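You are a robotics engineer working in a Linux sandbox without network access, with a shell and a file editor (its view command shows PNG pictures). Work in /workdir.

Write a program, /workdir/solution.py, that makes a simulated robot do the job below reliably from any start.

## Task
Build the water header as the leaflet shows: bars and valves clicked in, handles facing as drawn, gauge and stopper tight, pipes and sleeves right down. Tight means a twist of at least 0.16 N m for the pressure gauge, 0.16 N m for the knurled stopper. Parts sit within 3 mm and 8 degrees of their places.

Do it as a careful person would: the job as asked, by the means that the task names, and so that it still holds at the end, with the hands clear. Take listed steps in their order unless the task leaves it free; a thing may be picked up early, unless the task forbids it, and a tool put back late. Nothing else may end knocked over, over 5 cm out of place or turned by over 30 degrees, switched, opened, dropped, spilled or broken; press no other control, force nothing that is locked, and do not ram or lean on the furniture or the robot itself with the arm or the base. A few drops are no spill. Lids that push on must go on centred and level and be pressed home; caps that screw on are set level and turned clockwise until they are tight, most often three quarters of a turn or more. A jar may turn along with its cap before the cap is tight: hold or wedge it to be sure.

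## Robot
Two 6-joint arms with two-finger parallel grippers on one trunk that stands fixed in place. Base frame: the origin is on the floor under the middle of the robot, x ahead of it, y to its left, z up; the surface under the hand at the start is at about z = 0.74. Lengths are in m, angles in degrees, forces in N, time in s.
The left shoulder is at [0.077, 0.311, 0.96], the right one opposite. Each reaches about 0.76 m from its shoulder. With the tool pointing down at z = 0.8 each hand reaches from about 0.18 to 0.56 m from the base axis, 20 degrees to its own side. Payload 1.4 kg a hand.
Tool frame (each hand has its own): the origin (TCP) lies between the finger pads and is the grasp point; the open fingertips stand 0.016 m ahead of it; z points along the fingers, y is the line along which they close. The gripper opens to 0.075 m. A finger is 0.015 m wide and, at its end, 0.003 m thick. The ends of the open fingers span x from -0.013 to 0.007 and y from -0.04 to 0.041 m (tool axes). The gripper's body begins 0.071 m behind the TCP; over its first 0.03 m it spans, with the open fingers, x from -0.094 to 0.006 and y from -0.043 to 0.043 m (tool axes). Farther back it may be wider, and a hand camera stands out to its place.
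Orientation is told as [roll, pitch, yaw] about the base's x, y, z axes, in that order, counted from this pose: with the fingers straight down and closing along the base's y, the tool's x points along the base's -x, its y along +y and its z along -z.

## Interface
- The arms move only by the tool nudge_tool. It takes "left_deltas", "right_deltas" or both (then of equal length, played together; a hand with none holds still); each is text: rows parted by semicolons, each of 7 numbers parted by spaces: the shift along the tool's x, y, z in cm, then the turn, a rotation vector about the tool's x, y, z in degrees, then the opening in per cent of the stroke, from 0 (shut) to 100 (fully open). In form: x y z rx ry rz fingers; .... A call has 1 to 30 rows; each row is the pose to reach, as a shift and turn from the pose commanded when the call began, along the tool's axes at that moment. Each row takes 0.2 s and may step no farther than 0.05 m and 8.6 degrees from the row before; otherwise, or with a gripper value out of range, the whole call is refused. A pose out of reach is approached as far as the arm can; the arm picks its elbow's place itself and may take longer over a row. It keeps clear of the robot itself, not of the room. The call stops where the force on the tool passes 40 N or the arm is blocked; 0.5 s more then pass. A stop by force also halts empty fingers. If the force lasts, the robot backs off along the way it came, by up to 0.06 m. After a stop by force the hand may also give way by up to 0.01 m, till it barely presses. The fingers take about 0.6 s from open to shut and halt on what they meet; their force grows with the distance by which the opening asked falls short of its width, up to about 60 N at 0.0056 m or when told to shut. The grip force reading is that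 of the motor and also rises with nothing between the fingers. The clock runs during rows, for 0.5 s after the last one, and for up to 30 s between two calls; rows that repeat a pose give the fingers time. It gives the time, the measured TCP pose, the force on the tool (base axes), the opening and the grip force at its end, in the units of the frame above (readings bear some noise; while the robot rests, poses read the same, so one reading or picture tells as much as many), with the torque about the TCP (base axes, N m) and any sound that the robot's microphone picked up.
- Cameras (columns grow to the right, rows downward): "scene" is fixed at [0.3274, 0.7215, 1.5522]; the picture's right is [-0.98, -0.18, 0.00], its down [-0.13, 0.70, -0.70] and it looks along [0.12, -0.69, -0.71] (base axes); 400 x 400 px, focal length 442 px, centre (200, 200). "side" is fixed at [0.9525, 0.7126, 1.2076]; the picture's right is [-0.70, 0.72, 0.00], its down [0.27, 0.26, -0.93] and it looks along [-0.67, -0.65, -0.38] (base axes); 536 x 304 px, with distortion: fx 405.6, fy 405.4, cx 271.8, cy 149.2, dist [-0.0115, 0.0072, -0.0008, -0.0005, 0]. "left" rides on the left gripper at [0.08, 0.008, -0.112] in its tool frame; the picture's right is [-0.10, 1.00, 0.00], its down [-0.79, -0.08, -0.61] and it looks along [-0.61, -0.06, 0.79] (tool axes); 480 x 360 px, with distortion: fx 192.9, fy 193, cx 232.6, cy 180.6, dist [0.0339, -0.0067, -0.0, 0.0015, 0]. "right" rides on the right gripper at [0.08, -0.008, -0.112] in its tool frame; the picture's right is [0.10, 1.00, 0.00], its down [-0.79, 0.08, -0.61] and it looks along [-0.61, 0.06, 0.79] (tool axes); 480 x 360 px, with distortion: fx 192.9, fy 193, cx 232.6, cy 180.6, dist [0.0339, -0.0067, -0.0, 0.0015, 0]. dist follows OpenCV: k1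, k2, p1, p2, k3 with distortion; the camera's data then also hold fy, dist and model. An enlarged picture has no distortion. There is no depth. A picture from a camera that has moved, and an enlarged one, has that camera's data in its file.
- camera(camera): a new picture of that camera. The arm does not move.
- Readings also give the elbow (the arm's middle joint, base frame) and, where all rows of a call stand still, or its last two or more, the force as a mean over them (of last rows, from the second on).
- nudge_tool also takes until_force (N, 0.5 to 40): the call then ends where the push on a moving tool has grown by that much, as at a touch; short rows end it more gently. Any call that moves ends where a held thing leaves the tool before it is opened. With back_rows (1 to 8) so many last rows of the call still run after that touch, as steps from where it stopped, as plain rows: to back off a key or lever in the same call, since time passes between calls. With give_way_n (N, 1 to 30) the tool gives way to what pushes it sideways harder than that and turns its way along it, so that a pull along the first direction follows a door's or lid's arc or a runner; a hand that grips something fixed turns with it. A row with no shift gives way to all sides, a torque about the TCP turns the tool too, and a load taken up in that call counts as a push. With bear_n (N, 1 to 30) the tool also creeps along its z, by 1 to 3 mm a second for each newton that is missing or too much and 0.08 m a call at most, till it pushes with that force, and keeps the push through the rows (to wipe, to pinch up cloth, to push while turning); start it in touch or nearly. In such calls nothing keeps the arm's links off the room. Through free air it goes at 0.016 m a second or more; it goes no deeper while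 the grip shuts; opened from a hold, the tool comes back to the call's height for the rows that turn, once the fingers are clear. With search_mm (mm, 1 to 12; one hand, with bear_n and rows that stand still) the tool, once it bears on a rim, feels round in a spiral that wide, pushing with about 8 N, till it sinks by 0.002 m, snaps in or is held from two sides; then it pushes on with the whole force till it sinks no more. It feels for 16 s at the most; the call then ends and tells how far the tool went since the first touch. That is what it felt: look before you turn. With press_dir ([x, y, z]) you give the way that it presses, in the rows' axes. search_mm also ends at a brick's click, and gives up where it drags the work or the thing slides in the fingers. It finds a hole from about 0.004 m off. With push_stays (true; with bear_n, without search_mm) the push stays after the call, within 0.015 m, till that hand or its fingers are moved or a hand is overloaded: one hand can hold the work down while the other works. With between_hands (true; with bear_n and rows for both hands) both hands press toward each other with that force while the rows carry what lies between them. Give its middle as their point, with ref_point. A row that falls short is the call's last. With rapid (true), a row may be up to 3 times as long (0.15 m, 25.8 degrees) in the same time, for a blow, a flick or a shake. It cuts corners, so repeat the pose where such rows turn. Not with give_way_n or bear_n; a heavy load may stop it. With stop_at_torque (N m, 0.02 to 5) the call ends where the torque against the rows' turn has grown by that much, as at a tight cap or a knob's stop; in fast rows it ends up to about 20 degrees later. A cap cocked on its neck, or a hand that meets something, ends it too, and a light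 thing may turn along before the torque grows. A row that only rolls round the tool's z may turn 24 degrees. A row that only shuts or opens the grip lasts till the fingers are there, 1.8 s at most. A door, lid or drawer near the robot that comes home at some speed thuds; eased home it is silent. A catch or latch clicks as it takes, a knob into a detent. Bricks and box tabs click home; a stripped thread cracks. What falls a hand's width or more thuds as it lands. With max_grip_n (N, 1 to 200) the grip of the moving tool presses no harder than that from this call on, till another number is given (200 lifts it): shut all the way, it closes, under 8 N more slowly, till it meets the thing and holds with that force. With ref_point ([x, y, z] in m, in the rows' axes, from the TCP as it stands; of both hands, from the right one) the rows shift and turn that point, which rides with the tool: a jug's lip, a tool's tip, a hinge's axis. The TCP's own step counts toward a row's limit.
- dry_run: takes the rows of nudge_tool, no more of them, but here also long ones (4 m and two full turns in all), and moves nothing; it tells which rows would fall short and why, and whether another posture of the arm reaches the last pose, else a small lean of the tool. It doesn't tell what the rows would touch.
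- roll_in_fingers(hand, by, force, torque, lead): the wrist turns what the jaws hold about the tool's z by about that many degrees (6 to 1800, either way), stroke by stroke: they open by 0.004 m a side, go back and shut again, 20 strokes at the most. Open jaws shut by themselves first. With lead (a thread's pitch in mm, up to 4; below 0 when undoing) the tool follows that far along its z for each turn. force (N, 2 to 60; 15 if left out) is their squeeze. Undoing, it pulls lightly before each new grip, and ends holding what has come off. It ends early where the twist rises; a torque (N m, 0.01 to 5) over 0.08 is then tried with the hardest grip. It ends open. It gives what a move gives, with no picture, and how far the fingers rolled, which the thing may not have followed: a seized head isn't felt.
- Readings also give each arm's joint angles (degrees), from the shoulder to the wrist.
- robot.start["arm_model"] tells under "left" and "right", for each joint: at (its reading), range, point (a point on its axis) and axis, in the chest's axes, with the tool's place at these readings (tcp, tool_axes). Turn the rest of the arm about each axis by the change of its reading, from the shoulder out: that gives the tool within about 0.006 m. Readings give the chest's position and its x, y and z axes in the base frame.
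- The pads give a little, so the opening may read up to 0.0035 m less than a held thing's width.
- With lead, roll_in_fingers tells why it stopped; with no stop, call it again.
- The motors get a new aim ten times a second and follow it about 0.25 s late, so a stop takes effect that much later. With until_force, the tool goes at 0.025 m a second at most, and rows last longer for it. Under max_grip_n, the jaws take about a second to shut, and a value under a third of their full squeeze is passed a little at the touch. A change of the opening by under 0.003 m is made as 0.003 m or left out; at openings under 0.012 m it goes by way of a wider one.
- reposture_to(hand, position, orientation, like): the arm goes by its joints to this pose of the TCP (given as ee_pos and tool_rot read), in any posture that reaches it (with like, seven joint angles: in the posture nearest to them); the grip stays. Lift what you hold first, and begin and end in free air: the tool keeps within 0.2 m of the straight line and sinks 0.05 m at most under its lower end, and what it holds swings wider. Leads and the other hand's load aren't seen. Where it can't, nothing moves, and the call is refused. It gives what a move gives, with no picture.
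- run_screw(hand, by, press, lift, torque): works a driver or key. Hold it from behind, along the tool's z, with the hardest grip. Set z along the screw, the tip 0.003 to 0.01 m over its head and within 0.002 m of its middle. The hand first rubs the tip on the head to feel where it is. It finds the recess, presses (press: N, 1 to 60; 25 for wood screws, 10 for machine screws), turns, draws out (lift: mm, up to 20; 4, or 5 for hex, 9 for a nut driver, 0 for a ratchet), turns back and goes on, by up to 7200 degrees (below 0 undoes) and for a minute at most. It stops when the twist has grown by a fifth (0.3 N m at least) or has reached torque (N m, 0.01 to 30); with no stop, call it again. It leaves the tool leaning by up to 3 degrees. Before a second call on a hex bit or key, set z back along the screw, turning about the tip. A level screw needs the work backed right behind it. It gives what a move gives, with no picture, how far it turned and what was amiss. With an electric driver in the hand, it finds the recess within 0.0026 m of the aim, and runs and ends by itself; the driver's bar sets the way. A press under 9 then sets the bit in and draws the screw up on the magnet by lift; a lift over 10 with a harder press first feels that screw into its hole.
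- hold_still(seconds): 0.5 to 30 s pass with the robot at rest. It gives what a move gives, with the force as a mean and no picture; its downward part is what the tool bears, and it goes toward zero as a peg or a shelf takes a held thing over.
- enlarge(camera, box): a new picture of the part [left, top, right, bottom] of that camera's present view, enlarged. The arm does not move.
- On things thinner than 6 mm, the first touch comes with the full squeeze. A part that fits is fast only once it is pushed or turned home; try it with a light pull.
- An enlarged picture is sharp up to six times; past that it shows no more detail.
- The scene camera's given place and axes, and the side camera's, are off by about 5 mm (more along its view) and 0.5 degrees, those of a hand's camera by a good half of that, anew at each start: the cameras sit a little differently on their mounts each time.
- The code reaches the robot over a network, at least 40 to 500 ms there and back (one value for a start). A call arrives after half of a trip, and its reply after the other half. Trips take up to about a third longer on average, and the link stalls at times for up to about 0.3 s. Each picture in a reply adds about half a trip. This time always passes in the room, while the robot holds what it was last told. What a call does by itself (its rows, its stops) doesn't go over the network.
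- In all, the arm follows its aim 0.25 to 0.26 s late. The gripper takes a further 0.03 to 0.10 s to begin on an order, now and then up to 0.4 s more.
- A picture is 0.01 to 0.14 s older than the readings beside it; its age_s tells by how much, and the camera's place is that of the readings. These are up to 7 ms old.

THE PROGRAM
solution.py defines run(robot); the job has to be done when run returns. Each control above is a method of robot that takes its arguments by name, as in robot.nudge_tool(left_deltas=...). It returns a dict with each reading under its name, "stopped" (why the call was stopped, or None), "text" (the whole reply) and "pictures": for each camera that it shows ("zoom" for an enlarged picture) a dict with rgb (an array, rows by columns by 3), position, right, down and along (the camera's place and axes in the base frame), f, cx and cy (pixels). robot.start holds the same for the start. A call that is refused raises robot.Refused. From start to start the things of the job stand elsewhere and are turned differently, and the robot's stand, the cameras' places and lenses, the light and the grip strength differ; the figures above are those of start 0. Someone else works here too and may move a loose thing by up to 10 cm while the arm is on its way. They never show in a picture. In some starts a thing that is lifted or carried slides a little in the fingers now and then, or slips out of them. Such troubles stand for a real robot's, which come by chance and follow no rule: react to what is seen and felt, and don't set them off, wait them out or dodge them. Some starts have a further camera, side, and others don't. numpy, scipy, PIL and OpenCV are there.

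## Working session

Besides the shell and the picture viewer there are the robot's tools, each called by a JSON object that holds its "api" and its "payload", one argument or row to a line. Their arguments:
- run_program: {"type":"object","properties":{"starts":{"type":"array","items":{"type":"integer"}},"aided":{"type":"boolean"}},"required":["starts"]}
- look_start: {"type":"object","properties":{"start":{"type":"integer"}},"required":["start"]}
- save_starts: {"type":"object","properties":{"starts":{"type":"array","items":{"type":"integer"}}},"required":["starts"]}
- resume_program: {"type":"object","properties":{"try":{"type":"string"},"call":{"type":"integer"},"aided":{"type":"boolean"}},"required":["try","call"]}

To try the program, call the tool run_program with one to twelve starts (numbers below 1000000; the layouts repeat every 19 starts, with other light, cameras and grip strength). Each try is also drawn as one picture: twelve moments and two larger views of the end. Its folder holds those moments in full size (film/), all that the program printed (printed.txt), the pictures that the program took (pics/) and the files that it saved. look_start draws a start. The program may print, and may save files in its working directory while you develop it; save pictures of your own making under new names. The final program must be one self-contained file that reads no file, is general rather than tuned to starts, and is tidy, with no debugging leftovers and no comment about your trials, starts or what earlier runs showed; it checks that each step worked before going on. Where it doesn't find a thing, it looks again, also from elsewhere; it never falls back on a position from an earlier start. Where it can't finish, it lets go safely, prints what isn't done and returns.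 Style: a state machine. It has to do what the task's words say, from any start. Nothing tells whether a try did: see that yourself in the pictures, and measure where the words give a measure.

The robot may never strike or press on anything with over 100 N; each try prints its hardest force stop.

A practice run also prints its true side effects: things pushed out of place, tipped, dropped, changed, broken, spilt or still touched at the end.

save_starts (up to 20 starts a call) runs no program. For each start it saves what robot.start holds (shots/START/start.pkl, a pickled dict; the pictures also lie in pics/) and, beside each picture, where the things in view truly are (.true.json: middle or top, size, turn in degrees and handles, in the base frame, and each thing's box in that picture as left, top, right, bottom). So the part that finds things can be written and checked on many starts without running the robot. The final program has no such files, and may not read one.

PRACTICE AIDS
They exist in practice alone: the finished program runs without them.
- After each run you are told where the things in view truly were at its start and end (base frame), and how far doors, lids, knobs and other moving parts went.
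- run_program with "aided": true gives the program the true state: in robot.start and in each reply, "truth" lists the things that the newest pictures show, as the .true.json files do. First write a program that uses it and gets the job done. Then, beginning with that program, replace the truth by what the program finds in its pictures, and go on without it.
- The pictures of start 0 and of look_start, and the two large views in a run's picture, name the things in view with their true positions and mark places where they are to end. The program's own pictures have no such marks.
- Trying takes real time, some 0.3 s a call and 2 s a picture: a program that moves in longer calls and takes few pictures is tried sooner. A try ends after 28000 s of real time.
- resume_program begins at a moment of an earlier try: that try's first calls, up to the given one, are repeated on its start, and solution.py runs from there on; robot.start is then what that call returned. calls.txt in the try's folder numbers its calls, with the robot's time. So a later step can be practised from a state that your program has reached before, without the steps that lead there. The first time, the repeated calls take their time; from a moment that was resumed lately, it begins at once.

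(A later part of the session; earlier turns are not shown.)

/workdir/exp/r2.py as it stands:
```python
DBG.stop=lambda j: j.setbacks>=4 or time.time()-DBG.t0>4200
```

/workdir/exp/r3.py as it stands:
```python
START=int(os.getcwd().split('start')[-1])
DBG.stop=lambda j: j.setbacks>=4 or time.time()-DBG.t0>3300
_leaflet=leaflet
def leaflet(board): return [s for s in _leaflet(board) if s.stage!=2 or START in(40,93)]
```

```bash
cd /workdir; wc src/*.py debug.py exp/r2.py exp/r3.py
```

```text
   127    470   3716 src/00_head.py
   264   1550  13130 src/10_solids.py
    80    638   4526 src/15_shapes.py
   316   2075  15493 src/20_arm.py
    40    321   2442 src/25_colours.py
   304   1969  16490 src/30_vision.py
   207   1337  11849 src/35_finder.py
    73    419   3547 src/40_plan.py
   311   2066  15787 src/42_kinds.py
   259   1485  12689 src/45_cell.py
   148    815   7611 src/50_chart.py
   308   1804  15471 src/60_skills.py
   230   1090  10268 src/70_job.py
   125    546   7879 debug.py
     1      5     60 exp/r2.py
     4     20    208 exp/r3.py
  2797  16610 141166 total
```

```bash
cd /workdir; cat src/00_head.py src/10_solids.py src/15_shapes.py
```

```text
"""Builds the water header of the leaflet with two arms and their hand cameras.

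Every thing on the bench has a simple solid model. The models are fitted to the
edges in the pictures, which tells where the parts, the board and the hands
truly are. A state machine then takes the parts through the leaflet's steps.
"""
from contextlib import contextmanager, suppress
from copy import copy
from dataclasses import dataclass, replace
from enum import Enum
from functools import cached_property
from itertools import chain, combinations, product, zip_longest

import numpy as np
import cv2
from scipy.spatial import ConvexHull
from scipy.spatial.transform import Rotation

MM = 0.001
DEG = np.pi / 180
HANDS = ("left", "right")
X, Y, Z = np.eye(3)
BENCH_Z = 0.74
RNG = np.random.default_rng(0)


# ---------------------------------------------------------------- poses

def norm(v):
    return np.sqrt((np.asarray(v) ** 2).sum(-1))


def unit(v):
    return np.asarray(v) / np.maximum(norm(v), 1e-12)[..., None]


def turn(vector):
    """Rotation matrices of rotation vectors."""
    angle = norm(vector)[..., None, None]
    skew = np.cross(np.eye(3), unit(vector)[..., None, :])
    return np.eye(3) + np.sin(angle) * skew + (1 - np.cos(angle)) * skew @ skew


def turn_vector(matrix):
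    return Rotation.from_matrix(matrix.reshape(-1, 3, 3)).as_rotvec().reshape(matrix.shape[:-1])


def transposed(matrix):
    return np.swapaxes(matrix, -1, -2)


def turn_onto(a, b):
    """The shortest rotation that takes direction a to direction b."""
    axis = np.cross(a, b)
    return turn(unit(axis) * np.arctan2(norm(axis), (a * b).sum(-1))[..., None])


def angle_between(a, b):
    return np.arctan2(norm(np.cross(a, b)), (a * b).sum(-1))


def wrap(angle):
    return (angle + np.pi) % (2 * np.pi) - np.pi


def pose(place=(0, 0, 0), axes=np.eye(3)):
    place, axes = np.asarray(place, float), np.asarray(axes)
    out = np.zeros(np.broadcast_shapes(place.shape[:-1], axes.shape[:-2]) + (4, 4))
    out[..., :3, :3], out[..., :3, 3], out[..., 3, 3] = axes, place, 1
    return out


def spun(angle):
    return pose(axes=turn(np.multiply.outer(angle, Z)))


def inverse(frame):
    return np.linalg.inv(frame)


def carry(frame, points):
    """Points given in a frame, told in that frame's parent."""
    points = np.asarray(points, float)
    if points.ndim == 1:
        return frame[..., :3, :3] @ points + frame[..., :3, 3]
    return points @ transposed(frame[..., :3, :3]) + frame[..., None, :3, 3]


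def shifted(frame, shift):
    return pose(shift) @ frame


def twist_about(twist, centre):
    """The motion that turns by twist[3:] about a centre and shifts by twist[:3]."""
    axes = turn(twist[..., 3:])
    return pose(centre + twist[..., :3] - (axes @ centre[..., None])[..., 0], axes)


def turned(frame, vector, centre):
    vector = np.asarray(vector, float)
    return twist_about(np.concatenate([0 * vector, vector], -1), centre) @ frame


def difference(new, old):
    """Shift and turn from one pose to another, in base axes."""
    return np.concatenate([(new - old)[..., :3, 3], turn_vector(new[..., :3, :3] @ transposed(old[..., :3, :3]))], -1)


def blend(a, b, share):
    step = difference(b, a) * np.asarray(share)[..., None]
    return pose(a[:3, 3] + step[..., :3], turn(step[..., 3:]) @ a[:3, :3])


def twist_pose(twist):
    return pose(twist[..., :3], turn(twist[..., 3:]))


def doubt(across, up, lean, spin):
    """Covariance of a pose from its spreads in mm and degrees."""
    return np.diag(np.r_[np.array([across, across, up]) * MM, np.array([lean, lean, spin]) * DEG] ** 2)


def turned_doubt(cov, axes):
    both = np.kron(np.eye(2), axes)
    return both @ cov @ both.T


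# ---------------------------------------------------------------- solids

BENCH, WOOD, BRASS, COPPER, RED, BLUE, DARK, PALE, STEEL, PAPER, SHADE, ANY = range(12)


class Solid:
    """A convex block of up to eight faces, or a cylinder along its own z."""

    def __init__(self, material, frame, half, radius=0.0, bore=0.0, corners=None, crisp=1.0):
        self.material, self.frame, self.half = material, frame, half
        self.radius, self.bore, self.crisp = radius, bore, crisp
        self.planes = np.tile([0, 0, 1, -9.0], (8, 1))
        if corners is None:
            self.planes[:2] = [[0, 0, 1, -half[2]], [0, 0, -1, -half[2]]]
            self.reach = np.hypot(radius, half[2])
            self.edges = self.rims()
            corners = np.vstack([radius * circle(12) + half[2] * end for end in (Z, -Z)])
        else:
            self.hull = ConvexHull(corners)
            first = np.unique(self.hull.equations.round(4) + 0.0, axis=0, return_index=True)[1]
            self.planes[:len(first)] = self.hull.equations[first]
            self.reach = norm(corners).max()
            self.edges = self.creases()
        self.corners = carry(frame, corners)

    def rims(self):
        """Rows of point, direction and the two faces' normals, one for each mm of edge."""
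        rows = []
        for radius in filter(None, (self.radius, self.bore)):
            out = circle(int(2 * np.pi * radius / MM))
            for end in (Z, -Z):
                cap = np.broadcast_to(end, out.shape)
                wall = out if radius == self.radius else cap
                rows.append(np.c_[radius * out + self.half[2] * end, np.cross(Z, out), cap, wall])
        return np.vstack(rows)

    def creases(self):
        hull, rows = self.hull, [np.zeros((0, 12))]
        for face, others in enumerate(hull.neighbors):
            for other in others[others > face] if self.crisp else ():
                one, two = hull.equations[[face, other], :3]
                a, b = hull.points[np.intersect1d(hull.simplices[face], hull.simplices[other])]
                count = int(norm(b - a) / MM)
                if one @ two < 0.99 and count > 2:
                    points = np.linspace(a, b, count + 1)[1:-1]
                    rows.append(np.c_[points, np.tile(np.r_[unit(b - a), one, two], (count - 1, 1))])
        return np.vstack(rows)

    def skin(self, step):
        """Points spread over the surface, in the shape's frame."""
        if self.radius:
            ring = circle(max(6, int(2 * np.pi * self.radius / step))) * self.radius
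            levels = np.linspace(-1, 1, 2 + int(2 * self.half[2] / step)) * self.half[2]
            points = [ring + z * Z for z in levels] + [ring[::2] / 2 + z * Z for z in levels[[0, -1]]]
        else:
            points = [self.hull.points]
            for a, b, c in self.hull.points[self.hull.simplices]:
                n = 1 + int(1.3 * max(norm(b - a), norm(c - a), norm(c - b)) / step)
                i, j = np.triu_indices(n + 1)
                points.append(a + np.outer(i / n, b - a) + np.outer(1 - j / n, c - a))
        points = np.vstack(points)
        return carry(self.frame, points[np.unique((1.3 * points / step).round(), axis=0, return_index=True)[1]])


def circle(count):
    angles = np.arange(count) * 2 * np.pi / count
    return np.c_[np.cos(angles), np.sin(angles), 0 * angles]


def block(material, corners, crisp=1.0):
    """The convex hull of corners given in mm."""
    corners = np.array(corners, float) * MM
    low, high = corners.min(0), corners.max(0)
    middle = (low + high) / 2
    return Solid(material, pose(middle), (high - low) / 2, corners=corners - middle, crisp=crisp)


def box(material, xs, ys, zs, crisp=1.0):
    return block(material, [(x, y, z) for x in xs for y in ys for z in zs], crisp)


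def nut(material, flats, zs, y=0.0, spin=0.0, crisp=1.0):
    ring = circle(6) @ turn(spin * DEG * Z).T * flats / np.sqrt(3)
    return block(material, np.vstack([ring + [0, y, z] for z in zs]), crisp)


def rod(material, radius, span, axis=Z, at=(0, 0, 0), bore=0.0, crisp=1.0):
    frame = pose((np.array(at) + axis * np.mean(span)) * MM, turn_onto(Z, axis))
    half = np.array([radius, radius, abs(span[1] - span[0]) / 2]) * MM
    return Solid(material, frame, half, radius * MM, bore * MM, crisp=crisp)


class Shape:
    """Solids joined rigidly."""

    FIELDS = ("material", "frame", "half", "radius", "bore", "crisp", "planes", "reach")

    def __init__(self, solids):
        self.solids = solids
        for name in self.FIELDS:
            setattr(self, name, np.array([getattr(s, name) for s in solids]))
        centres = self.frame[:, :3, 3]
        spans = (abs(self.frame[:, :3, :3]) @ self.half[..., None])[..., 0]
        self.low, self.high = (centres - spans).min(0), (centres + spans).max(0)
        self.middle, self.size = (self.low + self.high) / 2, norm(self.high - self.low) / 2
        self.centroid = np.average(centres, 0, self.half.prod(1))
        self.round = bool(self.radius.all())
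        self.reversible = self.round and len(solids) == 1
        self.flat = (self.high - self.low)[0] > 0.06
        self.skins = {}

    def skin(self, step):
        if step not in self.skins:
            self.skins[step] = np.vstack([s.skin(step) for s in self.solids])
        return self.skins[step]

    @cached_property
    def swatches(self):
        """Points on the surface with their normals, materials and signs; rare materials get more than their share."""
        scene, ways, rows = Scene([Body("", self, pose())]), unit(RNG.normal(size=(24, 3))), []
        for way in np.vstack([ways, -ways]):
            eye = self.middle + way
            rays = unit(RNG.uniform(self.low, self.high, (150, 3)) - eye)
            depth, solid, material, normal = scene.cast(eye, rays)
            rows.append(np.c_[eye + depth[:, None] * rays, normal, material, 1 + 0 * depth][solid >= 0])
        rows = np.vstack(rows)
        if self.flat:
            rows = np.vstack([self.margin(), rows[np.isin(rows[:, 6], (RED, BLUE))]])
        chosen = [RNG.permutation(np.nonzero(rows[:, 6] == m)[0]) for m in np.unique(rows[:, 6])]
        counts = np.sqrt([len(c) for c in chosen])
        total = 260 if self.flat else 130
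        rows = rows[np.concatenate([c[:int(1 + total * n / counts.sum())] for c, n in zip(chosen, counts)])]
        return rows[:, :3], rows[:, 3:6], rows[:, 6].astype(int), rows[:, 7].astype(np.int8)

    def margin(self):
        """Swatches just inside the upper face of the first solid, and with the other sign just outside it."""
        solid, ring = self.solids[0], circle(600)[:, :2]
        plane = solid.hull.equations[solid.hull.equations[:, 2].argmax()]
        corners = solid.corners[abs(solid.hull.points @ plane[:3] + plane[3]) < 1e-6]
        _, spans, axes = np.linalg.svd(corners - corners.mean(0))
        signs = np.resize([1, -1], len(ring))
        halves = spans[:2] / 2 - (signs * RNG.uniform(3 * MM, 20 * MM, len(ring)))[:, None]
        points = corners.mean(0) + ring / abs(ring).max(1)[:, None] * halves @ axes[:2]
        return np.c_[points, np.tile(np.r_[plane[:3], solid.material], (len(ring), 1)), signs]

    @cached_property
    def postures(self):
        """Turns in which the shape may be found, leaving aside a turn about the vertical."""
        if self.high[1] > 0.05:
            return turn(np.outer(np.arange(4) * np.pi / 2, Y))
        lying = turn(np.pi / 2 * Y) @ turn(np.outer(np.arange(8) * np.pi / 4, Z))
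        return np.concatenate([lying, [np.eye(3)] * 7, [turn(np.pi * Y)]])

    @cached_property
    def hull(self):
        points = self.skin(max(4 * MM, self.size / 12))
        return points[ConvexHull(points).vertices]


class Body:
    """A shape at a pose; cov tells how well that pose is known (None: exactly)."""

    def __init__(self, name, shape, frame, cov=None, holder=None):
        self.name, self.shape, self.frame, self.cov, self.holder = name, shape, frame, cov, holder
        self.support = self.seen = self.quality = self.merit = 0.0
        self.inspected = False

    @property
    def middle(self):
        return carry(self.frame, self.shape.middle)

    def corners(self):
        """For each solid, points whose hull it is."""
        return [carry(self.frame, solid.corners) for solid in self.shape.solids]

    def surround(self, margin):
        """Points that enclose the body with a margin."""
        return carry(self.frame, np.array(list(product(*zip(self.shape.low - margin, self.shape.high + margin)))))

    def loosen(self, *spreads):
        if self.cov is not None:
            self.cov = self.cov + doubt(*spreads)

    def put(self, frame):
        """Gives the body a new pose; its covariance turns with it."""
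        if self.cov is not None:
            self.cov = turned_doubt(self.cov, frame[:3, :3] @ self.frame[:3, :3].T)
        self.frame = frame


class Scene:
    """The solids of several bodies in the base frame, for rays and distances."""

    def __init__(self, bodies):
        self.bodies = bodies
        for name in Shape.FIELDS:
            setattr(self, name, np.concatenate([getattr(b.shape, name) for b in bodies]))
        self.solids = [s for b in bodies for s in b.shape.solids]
        self.owner = np.concatenate([[i] * len(b.shape.solids) for i, b in enumerate(bodies)])
        self.frame = np.array([b.frame for b in bodies])[self.owner] @ self.frame
        self.axes, self.centre = self.frame[:, :3, :3], self.frame[:, :3, 3]

    def cast(self, eye, rays):
        """Depth, solid, material and normal of what unit rays from one eye meet first."""
        towards = self.centre - eye
        slack = (towards ** 2).sum(1) - self.reach ** 2
        ray, solid = np.nonzero(rays @ towards.T > np.where(slack > 0, np.sqrt(abs(slack)), -9))
        start = np.einsum("mi,mij->mj", -towards, self.axes)
        height = (np.einsum("mki,mi->mk", self.planes[..., :3], start) + self.planes[..., 3])[solid]
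        start, way = start[solid], np.einsum("ni,nij->nj", rays[ray], self.axes[solid])
        normals = self.planes[solid, :, :3]
        rate = np.einsum("nki,ni->nk", normals, way) + 1e-12
        times = -height / rate
        entries = np.where(rate < 0, times, -9)
        enter, leave = entries.max(1), np.where(rate > 0, times, 9).min(1)
        normal = normals[np.arange(len(ray)), entries.argmax(1)]
        radius = np.where(self.radius[solid] > 0, self.radius[solid], 99)
        a = (way[:, :2] ** 2).sum(1) + 1e-12
        b = (way[:, :2] * start[:, :2]).sum(1)
        square = b * b - a * ((start[:, :2] ** 2).sum(1) - radius ** 2)
        root = np.sqrt(abs(square))
        on_wall = (-b - root) / a > enter
        enter = np.where(on_wall, (-b - root) / a, enter)
        met = (square > 0) & (enter > 0) & (enter < np.minimum(leave, (root - b) / a))
        inside = norm((start + enter[:, None] * way)[:, :2]) < self.bore[solid]
        enter = np.where(inside, (np.sqrt(abs(square - a * (radius ** 2 - self.bore[solid] ** 2))) - b) / a, enter)
        outward = unit((start + enter[:, None] * way) * [1, 1, 0])
        normal = np.where(on_wall[:, None], outward, np.where(inside[:, None], -outward, normal))
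        hits = np.nonzero(met & (enter < leave))[0]
        hits = hits[np.argsort(-enter[hits])]
        out = np.full(len(rays), 9.0), np.full(len(rays), -1), np.full(len(rays), ANY), np.zeros_like(rays)
        normal = np.einsum("nij,nj->ni", self.axes[solid[hits]], normal[hits])
        for target, value in zip(out, (enter[hits], solid[hits], self.material[solid[hits]], normal)):
            target[ray[hits]] = value
        return out

    def distance(self, points, limit=0.03):
        """How far each point is from the nearest solid, up to a limit."""
        flat = points.reshape(-1, 3).astype(np.float32)
        out = np.full(len(flat), limit, np.float32)
        spans = (abs(self.axes) @ self.half[..., None])[..., 0] + limit
        lows, highs = self.centre - spans, self.centre + spans
        near = (lows < flat.max(0)).all(1) & (highs > flat.min(0)).all(1)
        columns = np.ascontiguousarray(flat.T)
        for owner in np.unique(self.owner[near]):
            group = np.nonzero(near & (self.owner == owner))[0]
            close = inside_box(columns, lows[group].min(0), highs[group].max(0))
            nearby = columns[:, close]
            for i in group if len(close) else ():
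                chosen = close[inside_box(nearby, lows[i], highs[i])]
                if len(chosen):
                    local = self.axes[i].T @ (flat[chosen] - self.centre[i]).T
                    gap = (self.planes[i, :, :3] @ local + self.planes[i, :, 3:]).max(0)
                    if self.radius[i]:
                        gap = np.maximum(gap, np.hypot(local[0], local[1]) - self.radius[i])
                    out[chosen] = np.minimum(out[chosen], gap)
        return out.reshape(points.shape[:-1])


def inside_box(columns, low, high):
    low, high = low.astype(np.float32)[:, None], high.astype(np.float32)[:, None]
    return np.nonzero(((columns > low) & (columns < high)).all(0))[0]


# ---------------------------------------------------------------- the things of the job (mm)

BAR_HALF = {BLUE: 110, RED: 85}
BAR_ROW = {BLUE: -40.5, RED: 51.3}
BAR_SEAT = {BLUE: 22, RED: 42}
HOLE_DEPTH = 12 * MM


def board_shape():
    solids = [box(WOOD, (-95, 94.6), (-149.9, 149.9), (0, 11.4))]
    solids += [rod(STEEL, 3.7, (11.4, 13.6), at=(x, y, 0), crisp=0.5) for x in (-83, 83) for y in (-138, 138)]
    for colour, half in BAR_HALF.items():
        x, seat = BAR_ROW[colour], BAR_SEAT[colour]
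        for side, wall in ((1, 4), (-1, 18.2)):
            ys = (side * (half - 17), side * (half + 5))
            solids.append(box(colour, (x - 18.9, x + 18.9), ys, (11.4, seat - 0.5)))
            solids += [box(colour, (x + s * 15.3, x + s * 18.8), ys, (seat - 0.5, seat + 18.5)) for s in (-1, 1)]
            solids.append(box(colour, (x - 15.3, x + 15.3), (side * (half + 1), ys[1]), (seat - 0.5, seat + wall)))
    return Shape(solids)


def port_places(colour):
    return np.arange(BAR_HALF[colour] - 25, 50 - BAR_HALF[colour], -50)


def bar_shape(colour):
    half = BAR_HALF[colour]
    return Shape([box(BRASS, (-13.2, 13.2), (0.7 - half, half - 0.7), (-13.1, 13.3)),
                  rod(BRASS, 9.1, (half, half + 10), Y), rod(colour, 11.4, (half + 10, half + 25), Y),
                  box(colour, (-14.3, 14.3), (-25, 25), (-8, 8), 0.5),
                  nut(STEEL, 22.1, (14.3, 28), 30 - half), nut(SHADE, 11.7, (28, 28.1), 30 - half)]
                 + [rod(BRASS, 12.05, (14.3, 27.8), at=(0, y, 0), bore=8.1) for y in port_places(colour)])


def valve_shape(colour):
    return Shape([rod(COPPER, 7.88, (0, 13.1)), nut(BRASS, 21.6, (13.1, 19.3)),
                  rod(BRASS, 12, (19.3, 42.8), crisp=0.6), rod(BRASS, 11.45, (42.8, 47.2)),
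                  rod(BRASS, 5.6, (47.2, 65)), rod(BRASS, 4.5, (65, 67.2), crisp=0.5),
                  rod(STEEL, 4, (-18.8, -10), X, (0, 0, 31.7), crisp=0.5),
                  box(colour, (-23, -18.8), (-13.6, 13.6), (26.9, 36.5))])


BOARD = board_shape()
BARS = {colour: bar_shape(colour) for colour in (RED, BLUE)}
VALVES = {colour: valve_shape(colour) for colour in (RED, BLUE)}
PIPES = {colour: Shape([rod(colour, 7.9, (0, 79.7), bore=5.9)]) for colour in (RED, BLUE)}
SLEEVE = Shape([rod(COPPER, 9.55, (0, 15.7), bore=8.7)])
STOPPER = Shape([rod(BRASS, 6.4, (0.4, 10.2)), rod(BRASS, 9.8, (10.2, 15.1)), rod(BRASS, 14.6, (15.1, 29.5))])
GAUGE = Shape([rod(BRASS, 6.4, (-0.8, 10.1)), rod(BRASS, 8.7, (10.1, 21), crisp=0.3), rod(DARK, 23.55, (21, 41.7)),
               rod(PALE, 21.4, (41.7, 41.9))])
PARTS_TRAY = Shape([box(WOOD, (-100, 110), (-125, 125), (0, 15.7))]
                   + [rod(SHADE, 8.55, (15.7, 15.8), at=(0, y, 0)) for y in range(-100, 101, 50)]
                   + [rod(SHADE, 7.25, (15.7, 15.8), at=(75, y, 0)) for y in (-50, 50)])
PIPE_TRAY = Shape([box(WOOD, (-105, 105), (-125, 125), (0, 15.7))])
FULL_PIPE_TRAY = Shape(PIPE_TRAY.solids + [rod(RED if y < 0 else BLUE, 7.9, (15.7, 95.7), at=(75, y, 0))
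                                           for y in range(-100, 101, 50)])
LEAFLET = Shape([block(PAPER, [(x, y, z) for x, z in ((2, 5), (152, 264), (152, 5)) for y in (-210, 210)])])
UNKNOWN = Shape([box(ANY, (-35, 35), (-35, 35), (-15, 45), 0)])
BENCH_TOP = Shape([box(BENCH, (0, 1100), (-700, 800), (-40, 0), 0)])
RACK = Shape([box(BLUE, (-70, 450), (-900, -580), (-200, 700), 0)])
BOARD_SPAN = np.array([[-0.095, -0.14], [0.095, 0.14]])
BENCH_SPAN = np.array([[-0.33, -0.58], [0.36, 0.58]])


def finger_shape(side):
    """One finger, with its pad in the plane y = 0 of the tool frame."""
    levels = ((15.7, 5.4, -6.5, 0, 2.8), (-8, 4.7, -25.8, 0.3, 7.4), (-39, 6.3, -57.4, 3.3, 18.4),
              (-54, 6.5, -94, 3.3, 23), (-68, 6.5, -94, 3.3, 23))
    return Shape([block(DARK, [(x, side * y, z) for z, front, back, inner, outer in levels[i:i + 2]
                               for x in (front, back) for y in (inner, outer)], float(i < 2)) for i in range(4)])


FINGERS = {side: finger_shape(side) for side in (-1, 1)}
PALM = Shape([box(DARK, (-94, 7), (-43, 43), (-86, -58), 0), rod(DARK, 31, (-195, -86), at=(-44, 0, 0), crisp=0)])
CAMERA_BOX = Shape([box(DARK, (-15, 98), (-20, 20), (-137, -119), 0)])
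WRIST_MOTOR = Shape([rod(DARK, 34, (-98, 0), X, crisp=0), box(DARK, (-70, 35), (-35, 35), (-105, -25), 0)])
LINKS = [Shape([rod(PALE, 42, (-30, length + 30), crisp=0)]) for length in (264, 252)]
TRUNK = Shape([box(DARK, (-150, 150), (-420, 420), (780, 905), 0), rod(DARK, 45, (900, 1600), crisp=0)])
```

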